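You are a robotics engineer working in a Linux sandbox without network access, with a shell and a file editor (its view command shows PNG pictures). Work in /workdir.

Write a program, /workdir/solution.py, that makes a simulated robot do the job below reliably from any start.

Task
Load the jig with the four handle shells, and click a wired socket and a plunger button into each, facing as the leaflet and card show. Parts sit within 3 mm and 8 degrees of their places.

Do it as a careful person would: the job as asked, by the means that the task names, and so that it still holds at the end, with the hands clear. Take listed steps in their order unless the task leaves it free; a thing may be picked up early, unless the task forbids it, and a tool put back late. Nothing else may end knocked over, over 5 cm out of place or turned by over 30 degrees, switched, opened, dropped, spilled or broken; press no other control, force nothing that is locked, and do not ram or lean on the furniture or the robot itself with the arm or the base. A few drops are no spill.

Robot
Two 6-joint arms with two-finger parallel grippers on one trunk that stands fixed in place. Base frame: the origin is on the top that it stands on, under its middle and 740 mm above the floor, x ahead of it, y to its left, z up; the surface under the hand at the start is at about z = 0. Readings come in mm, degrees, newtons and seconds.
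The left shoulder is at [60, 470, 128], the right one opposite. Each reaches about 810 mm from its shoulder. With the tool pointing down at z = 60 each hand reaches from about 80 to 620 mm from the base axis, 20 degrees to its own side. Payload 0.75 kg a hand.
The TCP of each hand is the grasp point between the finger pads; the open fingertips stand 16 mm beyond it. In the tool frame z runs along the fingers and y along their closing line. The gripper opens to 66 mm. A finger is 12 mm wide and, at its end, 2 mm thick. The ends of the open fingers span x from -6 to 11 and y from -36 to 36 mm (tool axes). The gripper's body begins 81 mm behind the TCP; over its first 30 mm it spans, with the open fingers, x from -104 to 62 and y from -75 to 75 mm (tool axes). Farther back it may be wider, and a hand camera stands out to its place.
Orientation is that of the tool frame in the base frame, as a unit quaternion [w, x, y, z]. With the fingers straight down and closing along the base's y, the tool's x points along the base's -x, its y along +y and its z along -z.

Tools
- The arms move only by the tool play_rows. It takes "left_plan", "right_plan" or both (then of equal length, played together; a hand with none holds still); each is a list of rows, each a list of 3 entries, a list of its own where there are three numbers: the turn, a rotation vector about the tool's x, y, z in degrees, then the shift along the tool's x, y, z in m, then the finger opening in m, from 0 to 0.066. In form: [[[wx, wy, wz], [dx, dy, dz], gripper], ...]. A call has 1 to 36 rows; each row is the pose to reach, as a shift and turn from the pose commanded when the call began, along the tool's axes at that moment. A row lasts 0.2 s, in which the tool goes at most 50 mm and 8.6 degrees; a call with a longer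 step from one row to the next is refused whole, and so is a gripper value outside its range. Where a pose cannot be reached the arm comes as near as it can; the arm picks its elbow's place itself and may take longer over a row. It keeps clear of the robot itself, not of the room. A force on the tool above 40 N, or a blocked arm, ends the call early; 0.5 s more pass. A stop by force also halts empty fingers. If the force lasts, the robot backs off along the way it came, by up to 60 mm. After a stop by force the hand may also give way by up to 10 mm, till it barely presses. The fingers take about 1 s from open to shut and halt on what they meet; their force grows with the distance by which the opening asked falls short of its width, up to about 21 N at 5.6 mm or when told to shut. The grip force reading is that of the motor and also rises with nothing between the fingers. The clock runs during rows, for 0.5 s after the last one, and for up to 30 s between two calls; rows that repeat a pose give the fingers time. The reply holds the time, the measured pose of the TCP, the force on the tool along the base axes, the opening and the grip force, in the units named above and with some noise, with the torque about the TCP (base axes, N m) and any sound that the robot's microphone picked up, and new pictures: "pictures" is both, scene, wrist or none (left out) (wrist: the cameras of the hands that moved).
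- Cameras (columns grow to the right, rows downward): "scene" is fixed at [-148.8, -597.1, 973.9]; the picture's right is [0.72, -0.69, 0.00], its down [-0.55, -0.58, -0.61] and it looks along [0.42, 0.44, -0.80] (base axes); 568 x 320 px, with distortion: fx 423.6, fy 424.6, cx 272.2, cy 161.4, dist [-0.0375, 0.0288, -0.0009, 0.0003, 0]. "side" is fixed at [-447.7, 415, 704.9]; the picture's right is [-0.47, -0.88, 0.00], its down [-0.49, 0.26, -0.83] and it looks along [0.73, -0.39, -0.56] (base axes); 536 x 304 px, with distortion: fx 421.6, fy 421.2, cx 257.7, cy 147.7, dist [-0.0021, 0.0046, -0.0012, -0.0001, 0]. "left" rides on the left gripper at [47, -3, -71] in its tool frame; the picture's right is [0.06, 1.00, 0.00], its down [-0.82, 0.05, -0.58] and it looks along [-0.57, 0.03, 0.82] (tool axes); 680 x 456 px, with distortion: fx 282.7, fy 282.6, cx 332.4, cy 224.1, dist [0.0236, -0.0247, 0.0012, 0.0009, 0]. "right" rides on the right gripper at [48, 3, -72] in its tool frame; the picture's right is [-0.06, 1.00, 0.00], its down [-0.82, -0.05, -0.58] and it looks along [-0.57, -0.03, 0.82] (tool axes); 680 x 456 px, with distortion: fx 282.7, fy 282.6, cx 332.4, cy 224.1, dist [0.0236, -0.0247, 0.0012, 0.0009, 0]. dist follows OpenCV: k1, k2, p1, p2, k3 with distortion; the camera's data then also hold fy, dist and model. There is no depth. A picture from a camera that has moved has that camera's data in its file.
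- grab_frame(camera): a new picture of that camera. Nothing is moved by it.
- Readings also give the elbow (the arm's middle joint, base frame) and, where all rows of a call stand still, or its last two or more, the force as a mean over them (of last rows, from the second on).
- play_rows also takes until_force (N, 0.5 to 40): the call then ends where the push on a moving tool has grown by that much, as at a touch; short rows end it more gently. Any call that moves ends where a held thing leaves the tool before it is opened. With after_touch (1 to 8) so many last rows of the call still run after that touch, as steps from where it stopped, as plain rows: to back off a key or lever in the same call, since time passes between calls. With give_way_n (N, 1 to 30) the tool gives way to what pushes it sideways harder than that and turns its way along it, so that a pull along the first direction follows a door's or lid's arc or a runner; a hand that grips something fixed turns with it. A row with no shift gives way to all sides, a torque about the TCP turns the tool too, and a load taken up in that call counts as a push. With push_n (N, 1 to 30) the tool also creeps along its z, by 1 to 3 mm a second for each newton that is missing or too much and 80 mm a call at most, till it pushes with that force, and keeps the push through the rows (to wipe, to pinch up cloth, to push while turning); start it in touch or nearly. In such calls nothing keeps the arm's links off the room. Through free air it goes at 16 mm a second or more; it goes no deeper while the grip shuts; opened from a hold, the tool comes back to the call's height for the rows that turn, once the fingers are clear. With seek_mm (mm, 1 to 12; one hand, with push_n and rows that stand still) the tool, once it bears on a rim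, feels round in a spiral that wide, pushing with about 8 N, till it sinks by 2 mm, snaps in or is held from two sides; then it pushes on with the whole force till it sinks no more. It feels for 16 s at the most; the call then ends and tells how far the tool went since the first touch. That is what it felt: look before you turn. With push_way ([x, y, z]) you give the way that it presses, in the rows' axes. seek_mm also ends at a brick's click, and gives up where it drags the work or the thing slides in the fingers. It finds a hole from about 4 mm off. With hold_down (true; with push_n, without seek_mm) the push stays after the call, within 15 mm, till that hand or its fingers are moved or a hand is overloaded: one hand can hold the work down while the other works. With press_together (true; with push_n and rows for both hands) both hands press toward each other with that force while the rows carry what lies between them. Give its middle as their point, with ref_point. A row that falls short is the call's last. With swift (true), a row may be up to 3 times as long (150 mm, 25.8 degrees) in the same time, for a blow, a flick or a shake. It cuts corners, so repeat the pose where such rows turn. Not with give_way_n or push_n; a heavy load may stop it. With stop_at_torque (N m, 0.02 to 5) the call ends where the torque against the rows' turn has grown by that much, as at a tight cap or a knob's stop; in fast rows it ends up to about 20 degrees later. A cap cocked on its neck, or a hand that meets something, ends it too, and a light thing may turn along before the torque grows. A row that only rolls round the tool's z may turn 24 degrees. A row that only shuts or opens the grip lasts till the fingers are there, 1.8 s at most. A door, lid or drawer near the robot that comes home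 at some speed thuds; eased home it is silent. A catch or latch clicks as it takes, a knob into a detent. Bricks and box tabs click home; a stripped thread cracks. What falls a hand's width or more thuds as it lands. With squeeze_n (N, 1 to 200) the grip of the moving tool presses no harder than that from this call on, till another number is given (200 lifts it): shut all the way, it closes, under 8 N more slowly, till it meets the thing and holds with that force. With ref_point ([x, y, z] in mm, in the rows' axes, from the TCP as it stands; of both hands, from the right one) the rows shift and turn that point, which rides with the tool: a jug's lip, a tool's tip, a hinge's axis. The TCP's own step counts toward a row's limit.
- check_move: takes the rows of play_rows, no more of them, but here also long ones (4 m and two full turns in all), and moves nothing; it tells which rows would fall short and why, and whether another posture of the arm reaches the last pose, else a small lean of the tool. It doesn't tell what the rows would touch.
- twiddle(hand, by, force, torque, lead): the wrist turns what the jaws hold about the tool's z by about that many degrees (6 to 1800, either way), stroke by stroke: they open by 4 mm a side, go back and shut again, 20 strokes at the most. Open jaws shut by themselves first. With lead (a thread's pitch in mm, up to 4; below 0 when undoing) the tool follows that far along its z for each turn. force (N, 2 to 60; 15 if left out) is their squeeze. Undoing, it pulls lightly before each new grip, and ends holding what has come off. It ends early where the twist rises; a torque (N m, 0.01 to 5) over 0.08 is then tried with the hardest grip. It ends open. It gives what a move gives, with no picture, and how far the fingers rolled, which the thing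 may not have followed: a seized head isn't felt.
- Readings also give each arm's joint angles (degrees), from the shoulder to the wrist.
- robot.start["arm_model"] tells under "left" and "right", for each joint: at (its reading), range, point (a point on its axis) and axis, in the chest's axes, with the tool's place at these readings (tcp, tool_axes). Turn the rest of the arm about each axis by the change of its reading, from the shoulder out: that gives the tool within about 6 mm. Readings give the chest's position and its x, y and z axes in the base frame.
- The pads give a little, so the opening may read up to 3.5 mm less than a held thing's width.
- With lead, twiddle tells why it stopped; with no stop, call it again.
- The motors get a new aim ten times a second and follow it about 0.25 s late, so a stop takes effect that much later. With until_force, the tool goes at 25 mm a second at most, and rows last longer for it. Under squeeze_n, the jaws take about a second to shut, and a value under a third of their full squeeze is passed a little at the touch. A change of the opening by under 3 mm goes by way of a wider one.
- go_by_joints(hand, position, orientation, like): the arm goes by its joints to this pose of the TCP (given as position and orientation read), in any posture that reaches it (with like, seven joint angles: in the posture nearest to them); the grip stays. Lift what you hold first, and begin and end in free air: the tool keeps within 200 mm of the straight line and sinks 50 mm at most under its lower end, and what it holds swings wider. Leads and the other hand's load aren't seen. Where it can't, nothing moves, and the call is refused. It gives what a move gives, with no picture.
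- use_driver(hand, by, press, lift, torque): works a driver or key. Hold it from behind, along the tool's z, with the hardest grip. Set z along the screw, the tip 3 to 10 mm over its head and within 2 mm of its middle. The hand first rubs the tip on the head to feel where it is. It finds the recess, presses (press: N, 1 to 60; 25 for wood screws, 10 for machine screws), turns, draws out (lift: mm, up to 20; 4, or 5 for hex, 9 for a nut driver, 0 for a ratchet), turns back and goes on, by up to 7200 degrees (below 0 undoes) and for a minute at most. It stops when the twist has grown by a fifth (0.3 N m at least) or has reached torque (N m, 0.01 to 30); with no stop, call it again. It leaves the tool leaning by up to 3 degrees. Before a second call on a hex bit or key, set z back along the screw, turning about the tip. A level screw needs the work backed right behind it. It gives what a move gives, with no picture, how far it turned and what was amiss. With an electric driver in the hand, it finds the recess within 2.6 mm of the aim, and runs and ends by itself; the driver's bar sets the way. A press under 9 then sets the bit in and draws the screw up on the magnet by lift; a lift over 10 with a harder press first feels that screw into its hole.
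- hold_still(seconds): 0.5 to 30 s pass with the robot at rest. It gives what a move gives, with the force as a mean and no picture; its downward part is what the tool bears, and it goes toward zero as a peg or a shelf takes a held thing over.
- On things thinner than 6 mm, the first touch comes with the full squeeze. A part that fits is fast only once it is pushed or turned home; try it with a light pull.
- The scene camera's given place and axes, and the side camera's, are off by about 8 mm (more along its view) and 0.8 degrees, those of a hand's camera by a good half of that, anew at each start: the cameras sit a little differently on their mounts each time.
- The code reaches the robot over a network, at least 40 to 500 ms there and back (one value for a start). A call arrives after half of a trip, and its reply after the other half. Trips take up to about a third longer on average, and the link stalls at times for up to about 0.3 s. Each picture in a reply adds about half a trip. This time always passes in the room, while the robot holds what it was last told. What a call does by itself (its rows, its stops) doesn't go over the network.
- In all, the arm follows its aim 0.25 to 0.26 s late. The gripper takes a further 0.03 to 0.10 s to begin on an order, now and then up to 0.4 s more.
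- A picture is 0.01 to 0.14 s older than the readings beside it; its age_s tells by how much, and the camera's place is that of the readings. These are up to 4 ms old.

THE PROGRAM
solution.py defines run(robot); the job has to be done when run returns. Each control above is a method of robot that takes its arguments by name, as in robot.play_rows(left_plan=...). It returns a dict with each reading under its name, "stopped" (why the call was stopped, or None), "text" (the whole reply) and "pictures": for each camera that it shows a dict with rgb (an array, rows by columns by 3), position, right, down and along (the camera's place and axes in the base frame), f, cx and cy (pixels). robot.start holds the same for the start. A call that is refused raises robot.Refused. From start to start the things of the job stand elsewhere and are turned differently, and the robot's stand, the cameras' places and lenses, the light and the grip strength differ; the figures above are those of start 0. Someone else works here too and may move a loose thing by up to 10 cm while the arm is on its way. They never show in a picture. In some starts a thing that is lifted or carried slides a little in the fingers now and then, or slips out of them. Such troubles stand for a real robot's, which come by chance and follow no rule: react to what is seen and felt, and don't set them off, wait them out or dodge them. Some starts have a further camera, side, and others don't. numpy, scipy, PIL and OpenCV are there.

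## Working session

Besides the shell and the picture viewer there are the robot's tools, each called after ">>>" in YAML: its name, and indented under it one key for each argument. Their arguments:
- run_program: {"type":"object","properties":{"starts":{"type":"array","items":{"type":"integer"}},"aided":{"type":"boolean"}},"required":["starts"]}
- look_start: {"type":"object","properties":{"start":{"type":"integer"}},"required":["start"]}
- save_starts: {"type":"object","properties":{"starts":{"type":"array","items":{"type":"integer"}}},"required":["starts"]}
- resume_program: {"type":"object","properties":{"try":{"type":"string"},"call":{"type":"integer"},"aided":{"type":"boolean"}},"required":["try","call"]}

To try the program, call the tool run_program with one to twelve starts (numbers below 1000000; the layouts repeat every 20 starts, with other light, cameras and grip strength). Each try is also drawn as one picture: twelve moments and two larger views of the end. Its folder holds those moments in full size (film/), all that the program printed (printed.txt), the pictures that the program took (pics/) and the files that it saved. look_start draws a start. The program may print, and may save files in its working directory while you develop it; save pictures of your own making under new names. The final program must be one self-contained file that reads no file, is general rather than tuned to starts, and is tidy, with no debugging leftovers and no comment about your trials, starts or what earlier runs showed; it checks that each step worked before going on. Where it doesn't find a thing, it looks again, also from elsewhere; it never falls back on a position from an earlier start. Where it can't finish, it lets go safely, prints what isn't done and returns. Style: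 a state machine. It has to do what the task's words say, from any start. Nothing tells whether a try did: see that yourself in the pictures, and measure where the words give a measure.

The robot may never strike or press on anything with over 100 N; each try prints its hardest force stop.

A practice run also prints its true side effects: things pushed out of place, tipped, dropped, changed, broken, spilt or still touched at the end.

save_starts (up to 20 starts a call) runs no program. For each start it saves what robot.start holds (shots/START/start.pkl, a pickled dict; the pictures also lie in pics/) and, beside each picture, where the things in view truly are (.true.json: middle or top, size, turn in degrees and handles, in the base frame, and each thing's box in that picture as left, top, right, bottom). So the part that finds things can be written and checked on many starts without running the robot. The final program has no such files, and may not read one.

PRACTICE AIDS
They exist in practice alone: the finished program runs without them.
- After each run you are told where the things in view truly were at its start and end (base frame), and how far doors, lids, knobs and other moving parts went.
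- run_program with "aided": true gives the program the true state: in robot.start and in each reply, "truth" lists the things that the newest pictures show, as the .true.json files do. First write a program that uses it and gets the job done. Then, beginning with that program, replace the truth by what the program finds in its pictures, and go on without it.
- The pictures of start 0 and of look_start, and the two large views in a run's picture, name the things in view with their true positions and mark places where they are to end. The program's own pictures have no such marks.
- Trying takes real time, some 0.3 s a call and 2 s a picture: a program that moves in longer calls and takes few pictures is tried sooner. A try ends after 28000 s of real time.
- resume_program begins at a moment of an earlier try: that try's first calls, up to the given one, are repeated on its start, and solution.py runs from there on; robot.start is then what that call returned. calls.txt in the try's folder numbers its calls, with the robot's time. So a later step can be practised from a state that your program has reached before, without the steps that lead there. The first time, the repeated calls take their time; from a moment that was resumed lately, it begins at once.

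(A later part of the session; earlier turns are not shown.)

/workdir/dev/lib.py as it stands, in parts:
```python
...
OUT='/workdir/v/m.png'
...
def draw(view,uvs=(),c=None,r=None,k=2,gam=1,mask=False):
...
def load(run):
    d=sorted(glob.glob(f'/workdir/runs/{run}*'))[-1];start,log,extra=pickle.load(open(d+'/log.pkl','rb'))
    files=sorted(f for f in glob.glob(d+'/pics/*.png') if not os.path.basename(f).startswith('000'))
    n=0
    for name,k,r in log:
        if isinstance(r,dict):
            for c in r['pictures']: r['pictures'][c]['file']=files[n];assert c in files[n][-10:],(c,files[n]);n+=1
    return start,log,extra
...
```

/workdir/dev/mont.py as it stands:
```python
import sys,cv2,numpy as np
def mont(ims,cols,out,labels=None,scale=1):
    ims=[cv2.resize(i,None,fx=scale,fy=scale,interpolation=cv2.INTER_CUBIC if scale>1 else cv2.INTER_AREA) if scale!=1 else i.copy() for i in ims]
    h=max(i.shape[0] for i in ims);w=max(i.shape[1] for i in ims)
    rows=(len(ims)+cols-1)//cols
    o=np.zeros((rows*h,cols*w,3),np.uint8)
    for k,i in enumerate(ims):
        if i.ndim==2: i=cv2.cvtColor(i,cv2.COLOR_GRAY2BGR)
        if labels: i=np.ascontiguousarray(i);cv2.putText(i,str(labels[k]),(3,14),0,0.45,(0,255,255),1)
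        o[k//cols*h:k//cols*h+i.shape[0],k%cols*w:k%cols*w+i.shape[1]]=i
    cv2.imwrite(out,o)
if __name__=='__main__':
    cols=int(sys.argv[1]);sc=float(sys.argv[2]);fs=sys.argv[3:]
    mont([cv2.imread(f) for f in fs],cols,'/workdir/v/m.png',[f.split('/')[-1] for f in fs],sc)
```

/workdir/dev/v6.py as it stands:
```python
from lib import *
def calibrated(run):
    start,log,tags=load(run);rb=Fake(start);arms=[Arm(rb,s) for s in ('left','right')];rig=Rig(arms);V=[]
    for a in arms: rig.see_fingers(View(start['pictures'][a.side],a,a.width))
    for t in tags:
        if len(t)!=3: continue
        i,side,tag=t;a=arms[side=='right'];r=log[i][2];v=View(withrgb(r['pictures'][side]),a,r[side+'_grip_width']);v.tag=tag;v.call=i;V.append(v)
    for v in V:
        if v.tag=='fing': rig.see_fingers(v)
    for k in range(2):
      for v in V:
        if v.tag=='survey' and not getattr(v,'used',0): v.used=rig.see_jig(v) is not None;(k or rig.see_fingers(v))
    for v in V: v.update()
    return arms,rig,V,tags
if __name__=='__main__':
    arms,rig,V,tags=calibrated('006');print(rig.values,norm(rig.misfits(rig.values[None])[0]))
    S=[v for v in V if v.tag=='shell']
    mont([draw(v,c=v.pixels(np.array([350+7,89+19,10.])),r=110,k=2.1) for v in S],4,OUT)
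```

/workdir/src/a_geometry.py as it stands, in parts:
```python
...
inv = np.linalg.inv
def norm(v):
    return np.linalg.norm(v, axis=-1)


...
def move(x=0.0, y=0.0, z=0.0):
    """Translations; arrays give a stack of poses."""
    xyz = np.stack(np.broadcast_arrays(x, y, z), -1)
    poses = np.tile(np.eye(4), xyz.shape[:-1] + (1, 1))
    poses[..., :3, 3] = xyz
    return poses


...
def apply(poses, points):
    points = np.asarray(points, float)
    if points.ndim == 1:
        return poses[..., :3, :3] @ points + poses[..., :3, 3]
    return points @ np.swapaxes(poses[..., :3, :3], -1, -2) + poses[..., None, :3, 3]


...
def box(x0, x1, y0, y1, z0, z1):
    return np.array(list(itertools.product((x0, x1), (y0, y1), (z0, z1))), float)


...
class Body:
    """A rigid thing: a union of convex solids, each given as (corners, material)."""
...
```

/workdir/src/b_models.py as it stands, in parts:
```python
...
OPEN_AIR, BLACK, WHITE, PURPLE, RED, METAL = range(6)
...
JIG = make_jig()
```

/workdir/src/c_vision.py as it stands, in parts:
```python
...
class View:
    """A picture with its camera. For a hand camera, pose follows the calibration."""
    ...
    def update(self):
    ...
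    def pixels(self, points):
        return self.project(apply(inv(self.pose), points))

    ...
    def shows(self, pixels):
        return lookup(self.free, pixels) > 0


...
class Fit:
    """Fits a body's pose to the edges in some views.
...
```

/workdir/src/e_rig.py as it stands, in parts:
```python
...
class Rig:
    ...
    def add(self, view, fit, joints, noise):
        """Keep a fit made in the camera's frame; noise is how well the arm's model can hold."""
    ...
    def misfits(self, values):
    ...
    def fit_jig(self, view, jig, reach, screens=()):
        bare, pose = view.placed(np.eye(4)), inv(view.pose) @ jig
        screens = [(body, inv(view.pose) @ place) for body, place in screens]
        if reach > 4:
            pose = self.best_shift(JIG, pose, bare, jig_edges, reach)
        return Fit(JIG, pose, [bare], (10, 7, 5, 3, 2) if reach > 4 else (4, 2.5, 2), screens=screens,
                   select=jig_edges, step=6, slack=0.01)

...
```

View /workdir/v/m.png

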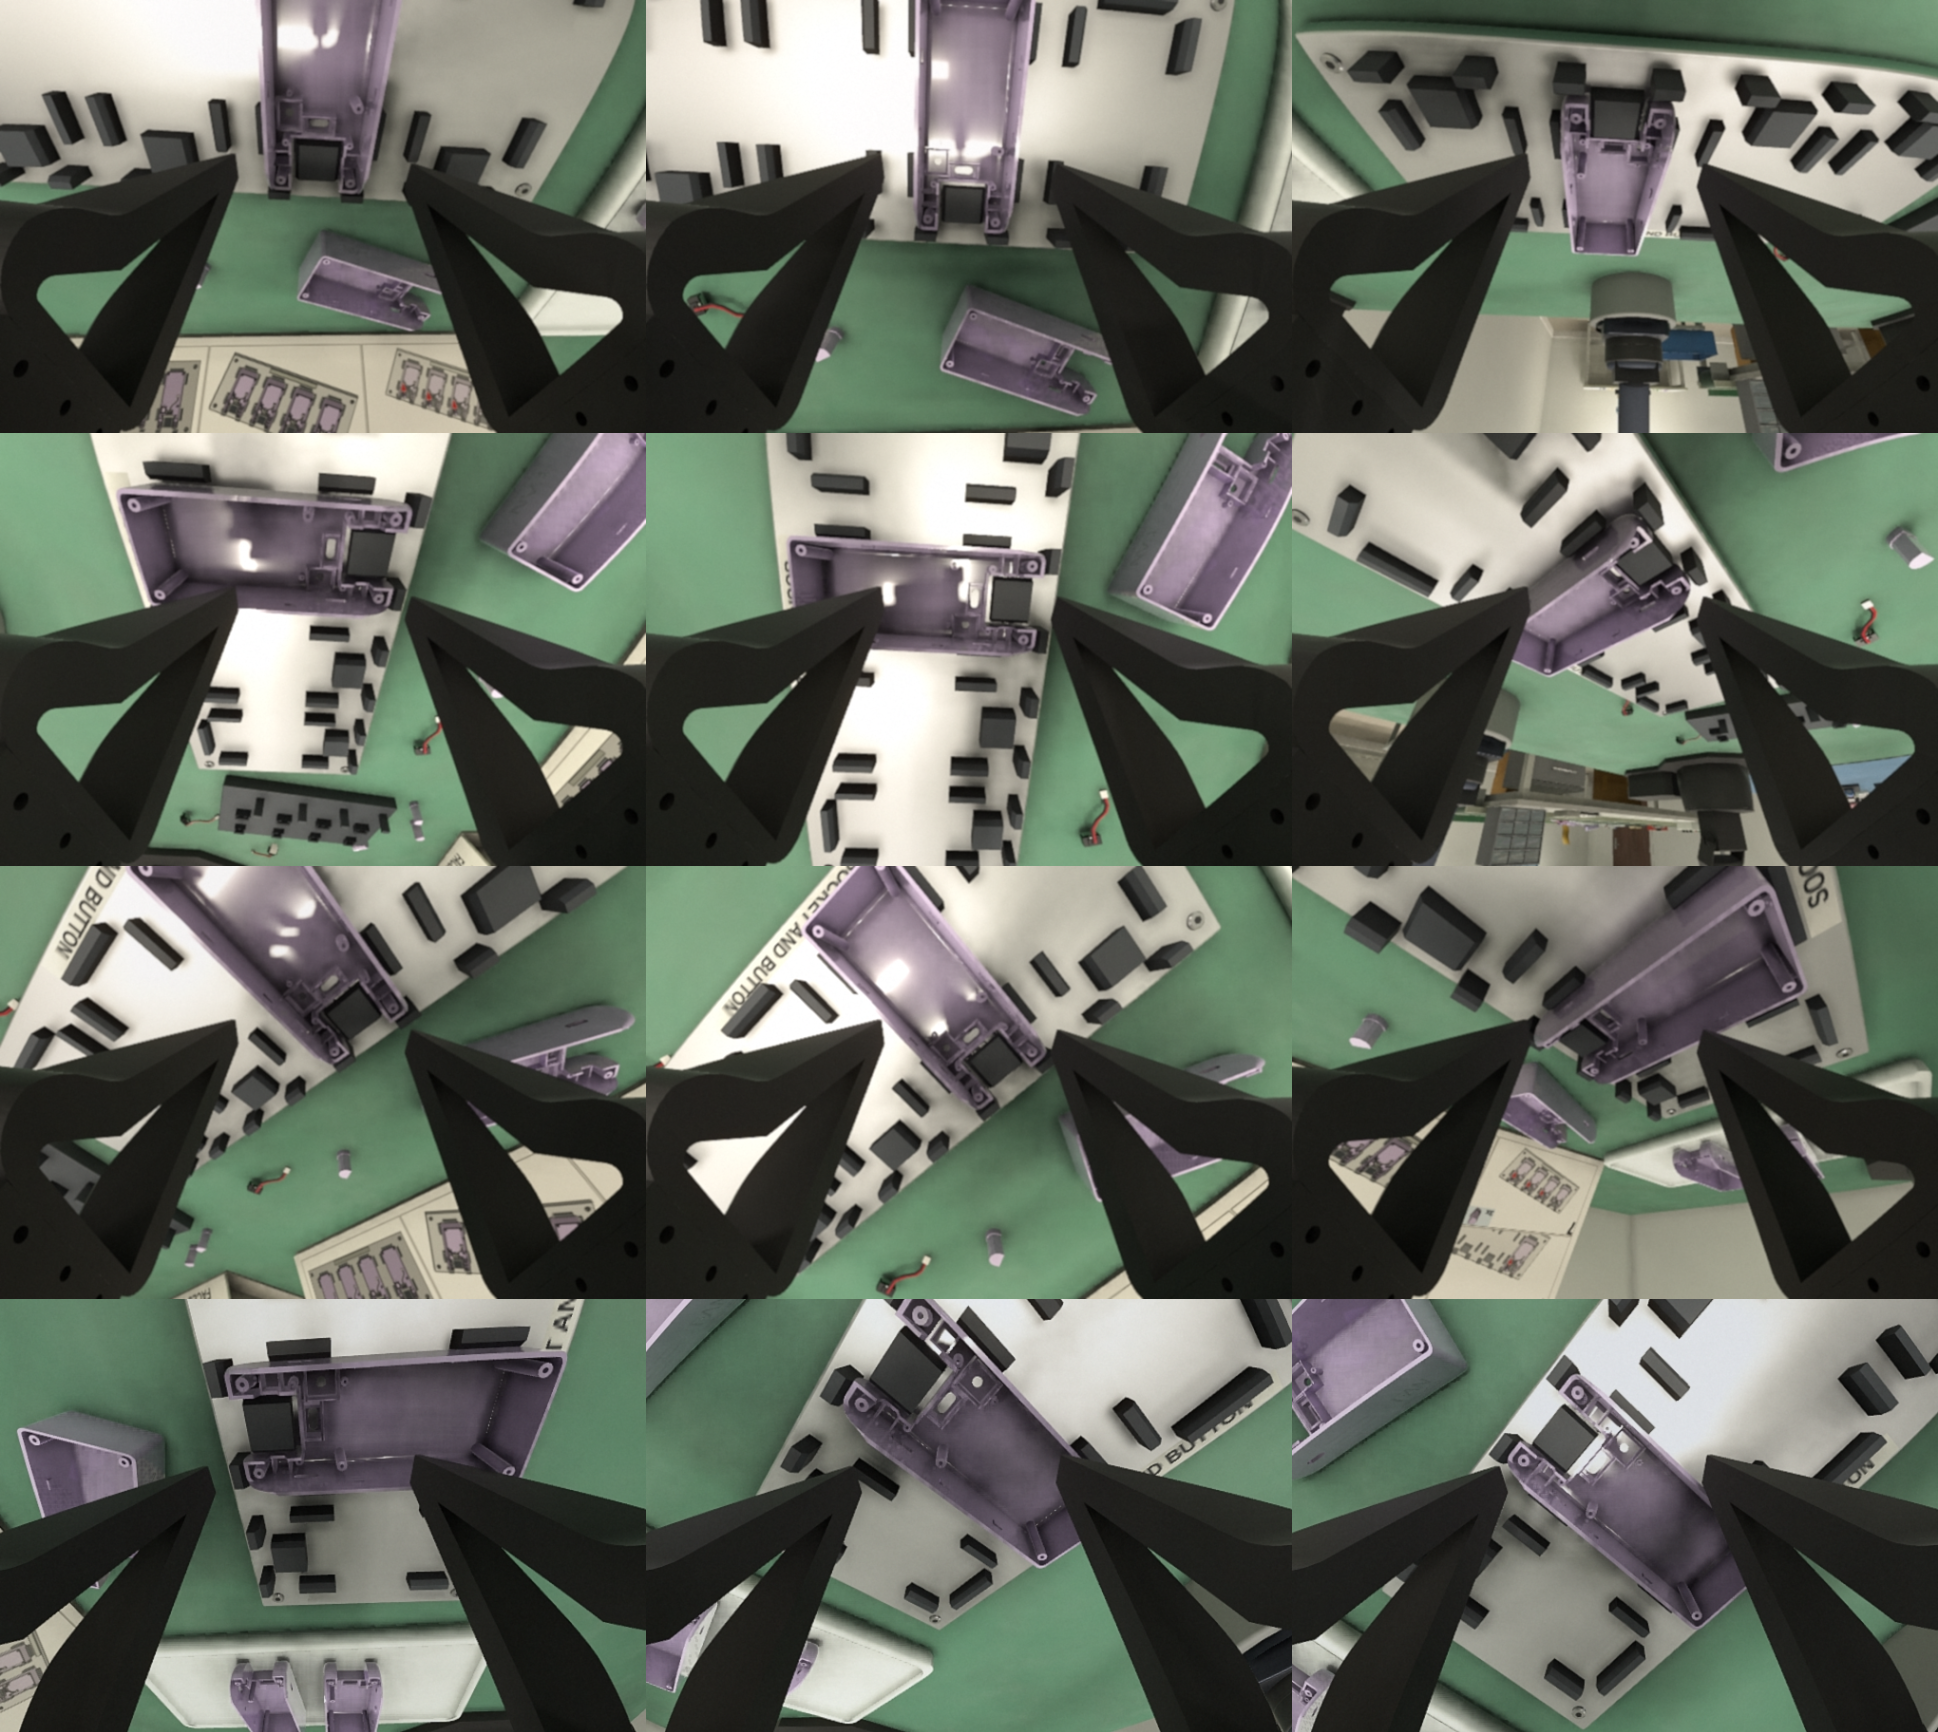

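```bash
cd /workdir/dev; cat > n2.py <<'E'
from v6 import *
arms,rig,V,tags=calibrated('007');S=[v for v in V if v.tag=='nest']
N=rig.jig@move(y=36);scr=[(Body([(box(-53,53,-22.3,22.3,0,27.3),PURPLE)]),N)]
for v in S:
    v.update();f=rig.fit_jig(v,rig.jig,10,scr)
    if f.score>.5: rig.add(v,f,v.joints,(.25,.07))
print(rig.values);print(norm(rig.misfits(rig.values[None])[0]))
N=rig.jig@move(y=36);scr=[(scr[0][0],N)];out=[]
for v in S:
    v.update();f=Fit(JIG,rig.jig,[v],(4,2.5,2,1.5),screens=scr,select=jig_edges,step=3,slack=.01)
    c=inv(f.pose@move(y=36))@v.pose
    print('%.2f %d'%(f.score,f.count),apply(inv(N),apply(f.pose@move(y=36),[20,0,5]))-[20,0,5],c[:3,3]);v.pose=c;out.append(v)
for v in out: v.arm=None
pickle.dump([{k:getattr(v,k) for k in('rgb','focal','middle','lens','pose','free')} for v in out],open('nest.pkl','wb'))
E
python n2.py
cat > n3.py <<'E'
from lib import *
def nest():
    S=[]
    for d in pickle.load(open('/workdir/dev/nest.pkl','rb')):
        v=View.__new__(View);vars(v).update(d);v.image=cv2.GaussianBlur(v.rgb.astype(np.float32),(0,0),.6);S.append(v)
    return S
def plane(v,o,u,w,nu,nw,k):
    a,b=np.meshgrid(np.arange(nu*k)/k,np.arange(nw*k)/k);uv=v.pixels(np.array(o)+a[...,None]*u+b[...,None]*w)
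    im=cv2.remap(v.rgb,uv.astype(np.float32),None,cv2.INTER_CUBIC)[:,:,::-1].astype(np.float32);im[~v.shows(uv)]=np.nan;return im
def ticks(im,o,ua,wa,su,sw,k):
    im=np.nan_to_num(im).clip(0,255).astype(np.uint8).copy()
    for a in range(-60,61,5):
        c=int(round((a-o[ua])*su*k));r=int(round((a-o[wa])*sw*k))
        if 0<=c<im.shape[1]: cv2.putText(im,str(a),(c-8,10),0,.35,(0,255,255))
        if 0<=r<im.shape[0]: cv2.putText(im,str(a),(0,r+4),0,.35,(0,255,255))
        for b in range(-60,61,5): cv2.circle(im,(c,int(round((b-o[wa])*sw*k))),1,(0,0,255),-1)
    return im
def hp(im,k):
    m=np.isfinite(im[...,0]);g=np.log(np.nan_to_num(im).mean(2).clip(1,255)+10);b=cv2.GaussianBlur(g*m,(0,0),2.5*k)/(cv2.GaussianBlur(m*1.,(0,0),2.5*k)+1e-6);g=(g-b).clip(-.4,.4);g[~m]=np.nan;return g
if __name__=='__main__':
    S=nest();ims=[];zs=[float(z) for z in sys.argv[1:]]
    for z in zs:
        o=(5,25,z);g=np.nanmean([hp(plane(v,o,X,-Y,50,50,12),12) for v in S],0);ims.append(ticks(np.dstack([128+g*600]*3),o,0,1,1,-1,12))
    mont(ims,3,OUT,zs)
E
python n3.py 0.5 2 4 6 8 10 12 15 18 2>/dev/null
```

```text
[214.43   4.94   0.02   0.55  -0.11   0.13  -1.67   0.6    2.86  -2.5    1.68  -5.77   0.02  -0.12  -0.    -0.19   1.57  -0.33  -0.63   0.03  -0.11   2.19   0.64  -2.4
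   1.68  -0.38   8.11   0.56   0.05  -0.14   0.18  -1.57  -0.67]
[ 1.06  1.24  1.2   1.14  1.97  0.98  2.3   0.81  1.85  0.76  0.83  2.78  0.7   0.85  0.89  3.06  0.74 19.39  0.69  1.66  0.79  1.63  0.77  0.61  2.46  0.67  0.66  0.58
  1.3   0.68  1.8   1.48  1.65  1.18  1.26  1.25  1.57  1.14  1.58  0.54  2.45  2.03  0.78  2.1   1.43  1.17  2.9   0.84  1.9   2.04  0.53  1.27  1.9 ]
0.75 638 [ 0.08  0.08 -0.22] [-13.59  -3.76 130.09]
0.75 745 [ 0.11 -0.22  0.2 ] [-72.55  -5.76 106.96]
0.77 709 [-0.31  0.15 -0.38] [  9.31  -4.75 142.81]
0.84 1122 [ 0.02 -0.    0.12] [ 52.23   5.3  127.93]
0.77 983 [-0.28 -0.01 -0.08] [112.36   5.44 106.71]
0.85 1209 [-0.07 -0.27 -0.1 ] [ 29.9    4.85 139.84]
0.74 803 [-0.2  -0.18  0.21] [ 14.89  34.21 129.68]
0.71 722 [-0.28 -0.11 -0.13] [ 18.    93.6  108.51]
0.81 931 [-0.01  0.02  0.28] [ 13.23  11.   138.54]
0.83 884 [-0.03 -0.05 -0.08] [ 41.07  28.91 133.13]
0.70 696 [-0.35 -0.04 -0.62] [ 82.27  68.26 110.23]
0.82 815 [ 0.39 -0.14  0.15] [ 22.96  12.07 140.89]
0.83 866 [ 0.06  0.03 -0.08] [ -7.73  18.67 131.71]
0.81 838 [ 0.03 -0.07 -0.09] [-49.    59.93 107.75]
0.80 888 [ 0.01  0.23 -0.16] [  8.63   3.23 140.34]
0.77 725 [-0.21  0.18 -0.12] [  0.23 -28.43 133.75]
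0.75 726 [ 0.05  0.01 -0.07] [-40.92 -68.25 106.75]
0.77 888 [-0.18  0.1  -0.11] [ 15.8  -10.89 140.98]
0.75 526 [-0.31  0.43  0.06] [ 20.25 -30.42 117.03]
0.77 560 [-0.1  -0.25  0.15] [ 17.26 -83.23  96.9 ]
0.84 717 [-0.03  0.05 -0.03] [ 35.7  -22.25 113.98]
0.88 571 [ 0.2  -0.26 -0.03] [ 75.96 -61.18  97.47]
0.86 792 [-0.29  0.34 -0.13] [ 25.13 -11.85 124.26]
```

View /workdir/v/m.png

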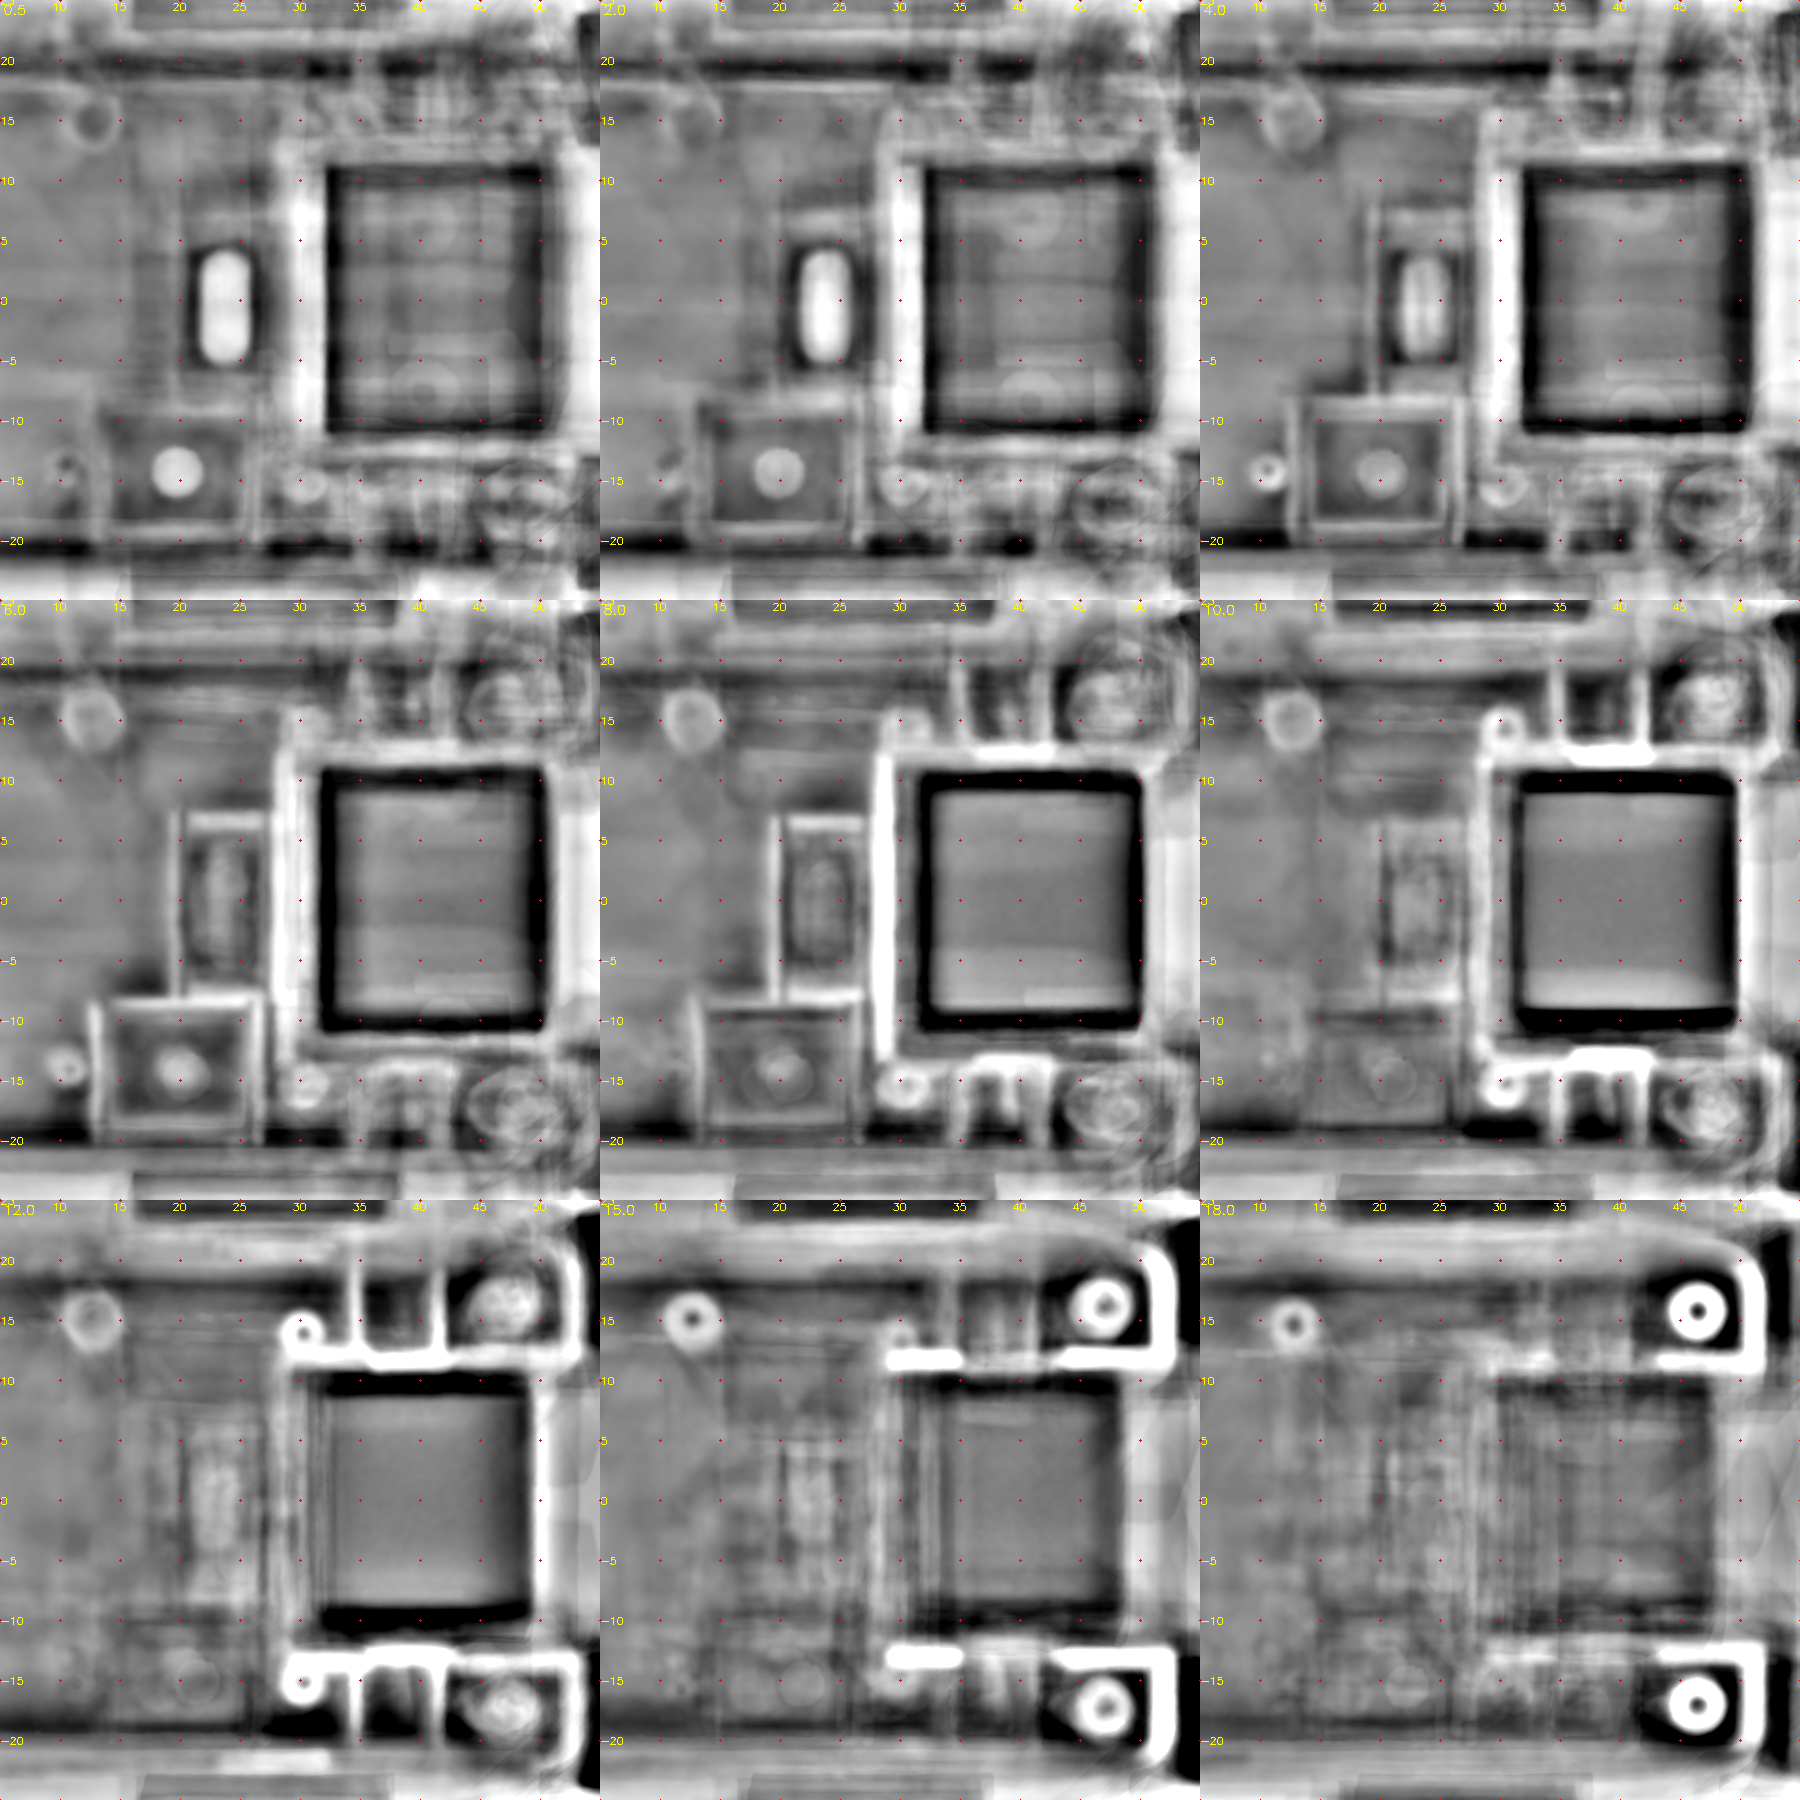

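```bash
cd /workdir/dev; cat > n4.py <<'E'
from n3 import *
S=nest();ims=[]
for z in (1.5,3,4,5,6,7,8,9):
    o=(8,10,z);g=np.nanmean([hp(plane(v,o,X,-Y,26,34,18),18) for v in S],0);ims.append(ticks(np.dstack([128+g*600]*3),o,0,1,1,-1,18))
for i in (18,19,20,21,22,7,16,4):
    ims.append(draw(S[i],c=S[i].pixels(np.array([21.,-6,4])),r=52,k=4.5,gam=.7))
mont(ims,4,OUT,[1.5,3,4,5,6,7,8,9,18,19,20,21,22,7,16,4])
E
python n4.py 2>/dev/null
```

```text
(no output)
```

View /workdir/v/m.png

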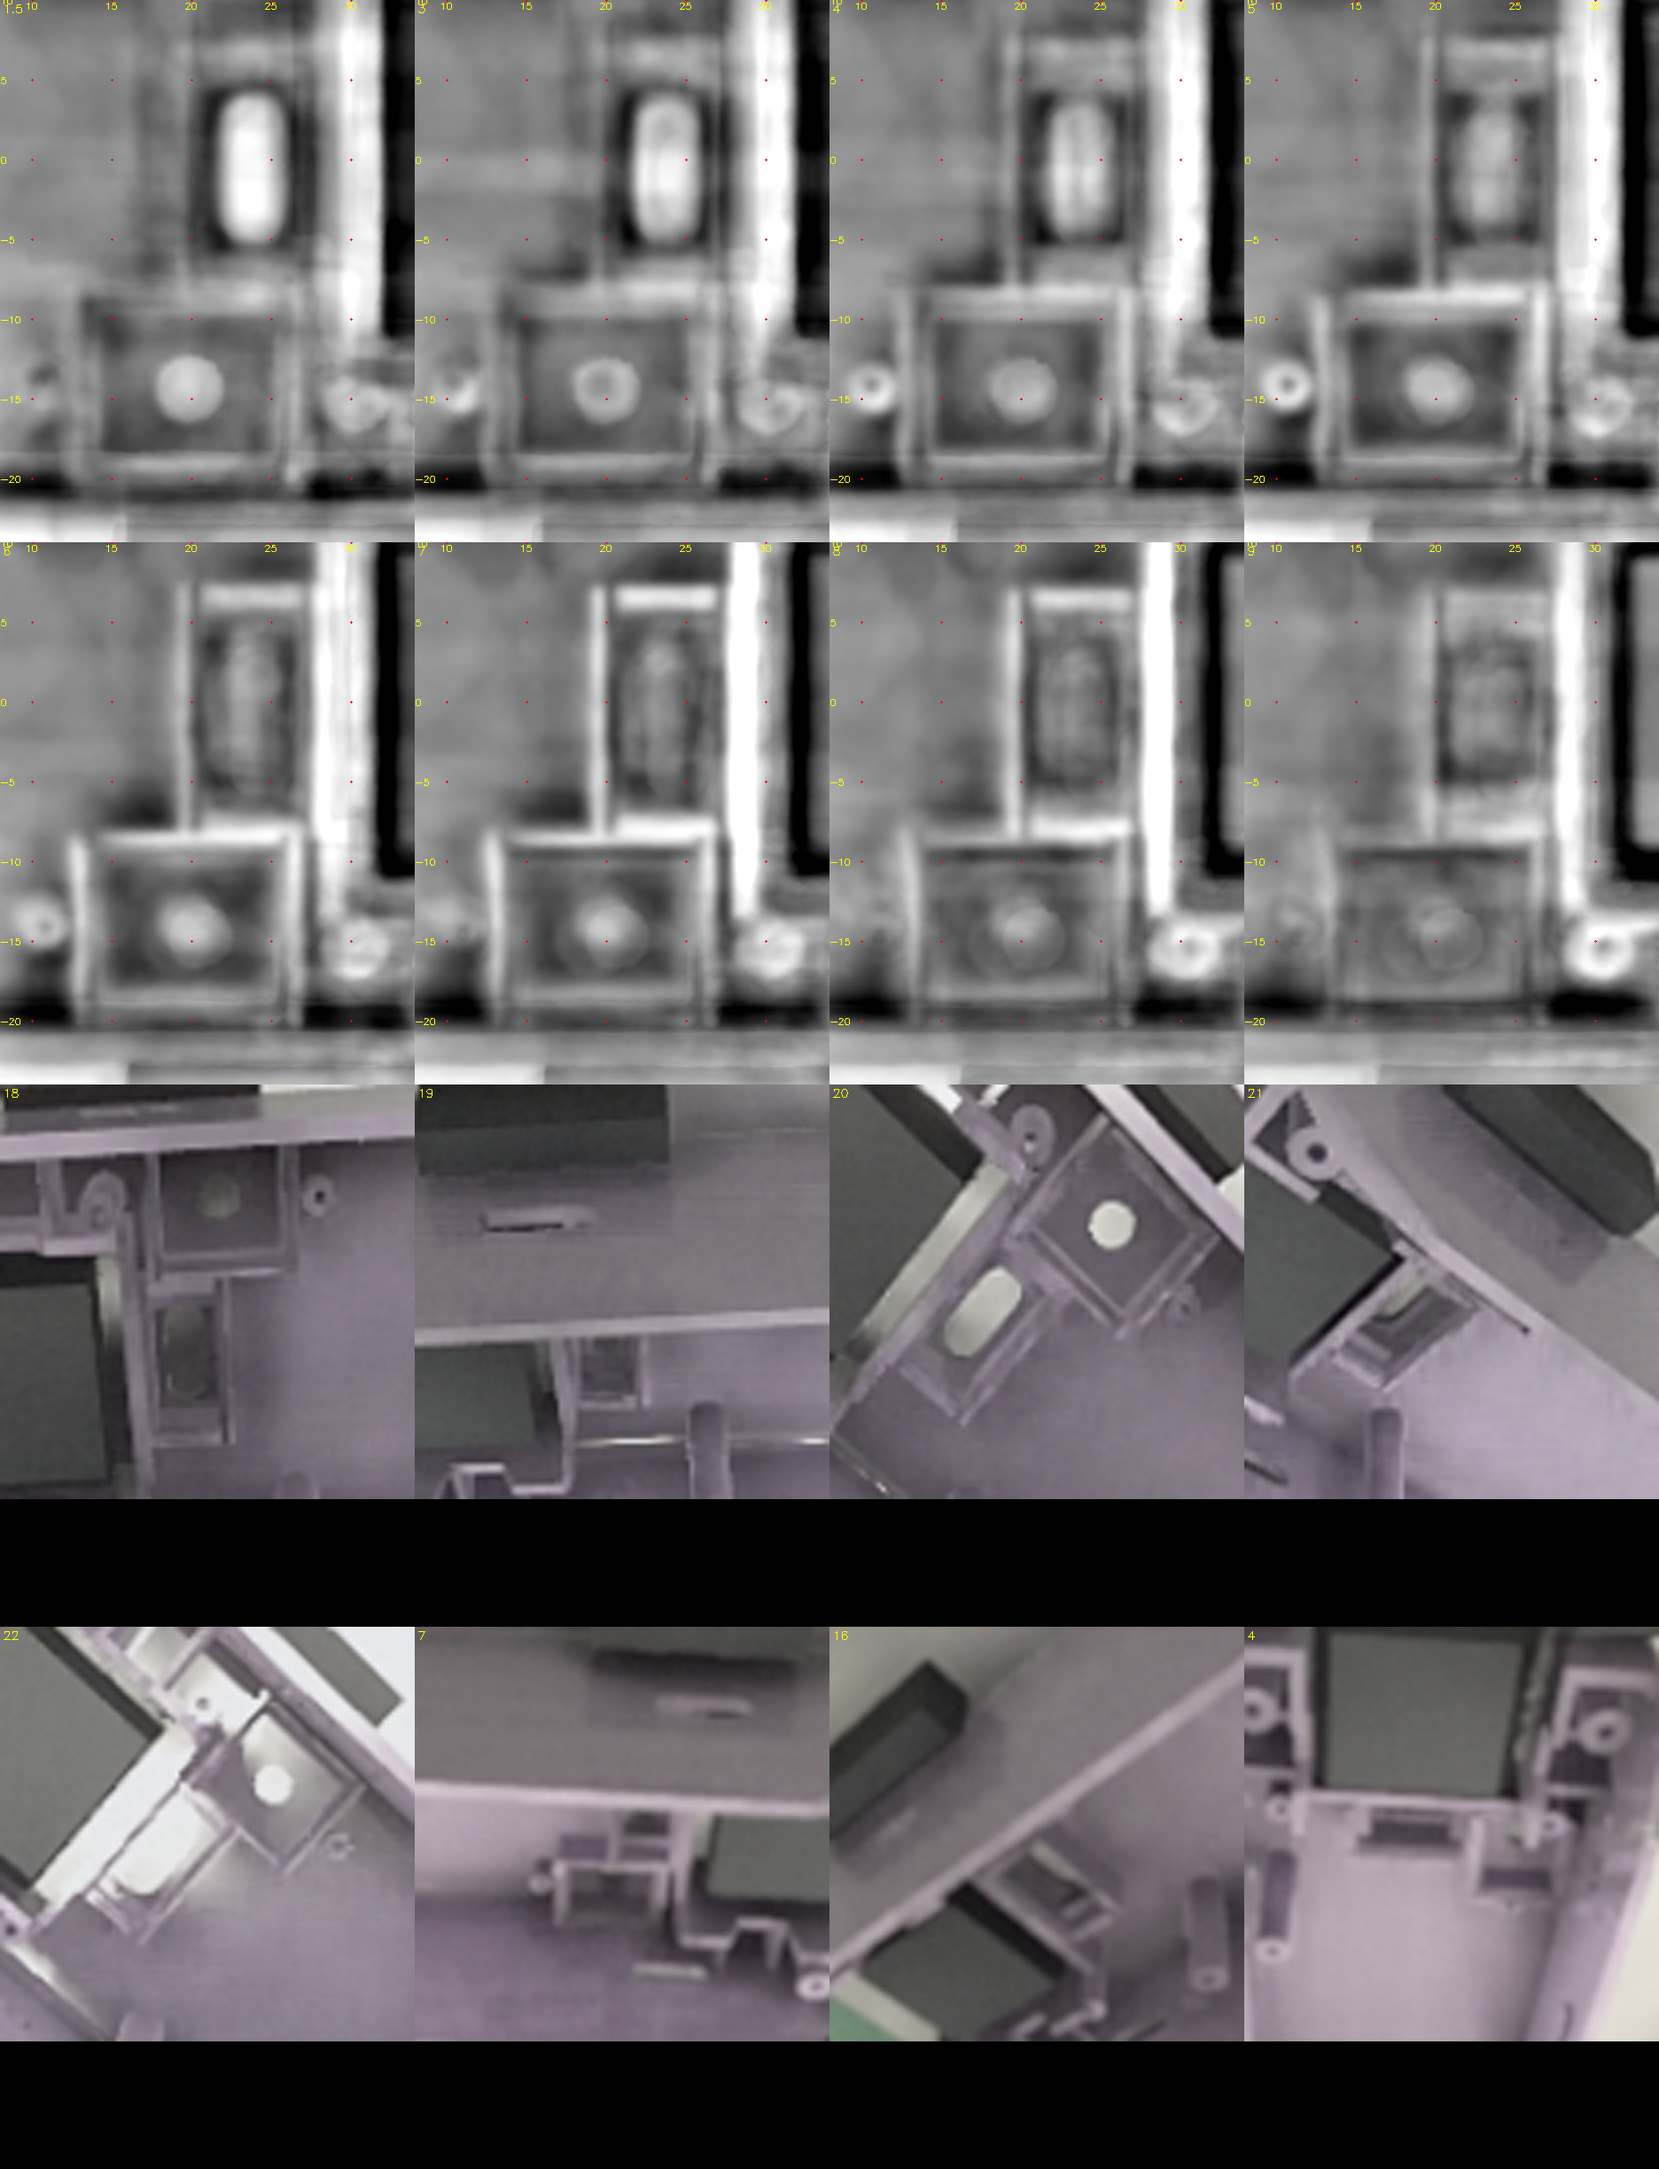

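```bash
cd /workdir/dev; cat > n5.py <<'E'
from n3 import *
S=nest();ims=[]
for i,y in ((7,21.4),(19,-22.6),(16,-22.6),(10,21.4),(13,21.4),(21,-22.6)):
    o=(-55,y,32);ims.append(ticks(255*(plane(S[i],o,X,-Z,112,36,8)/255)**.8,o,0,2,1,-1,8))
for z in (27,25,22,19):
    o=(-55,25,z);g=np.nanmean([hp(plane(v,o,X,-Y,112,50,8),8) for v in S],0);ims.append(ticks(np.dstack([128+g*500]*3),o,0,1,1,-1,8))
mont(ims,2,OUT)
E
python n5.py 2>/dev/null
```

```text
(no output)
```

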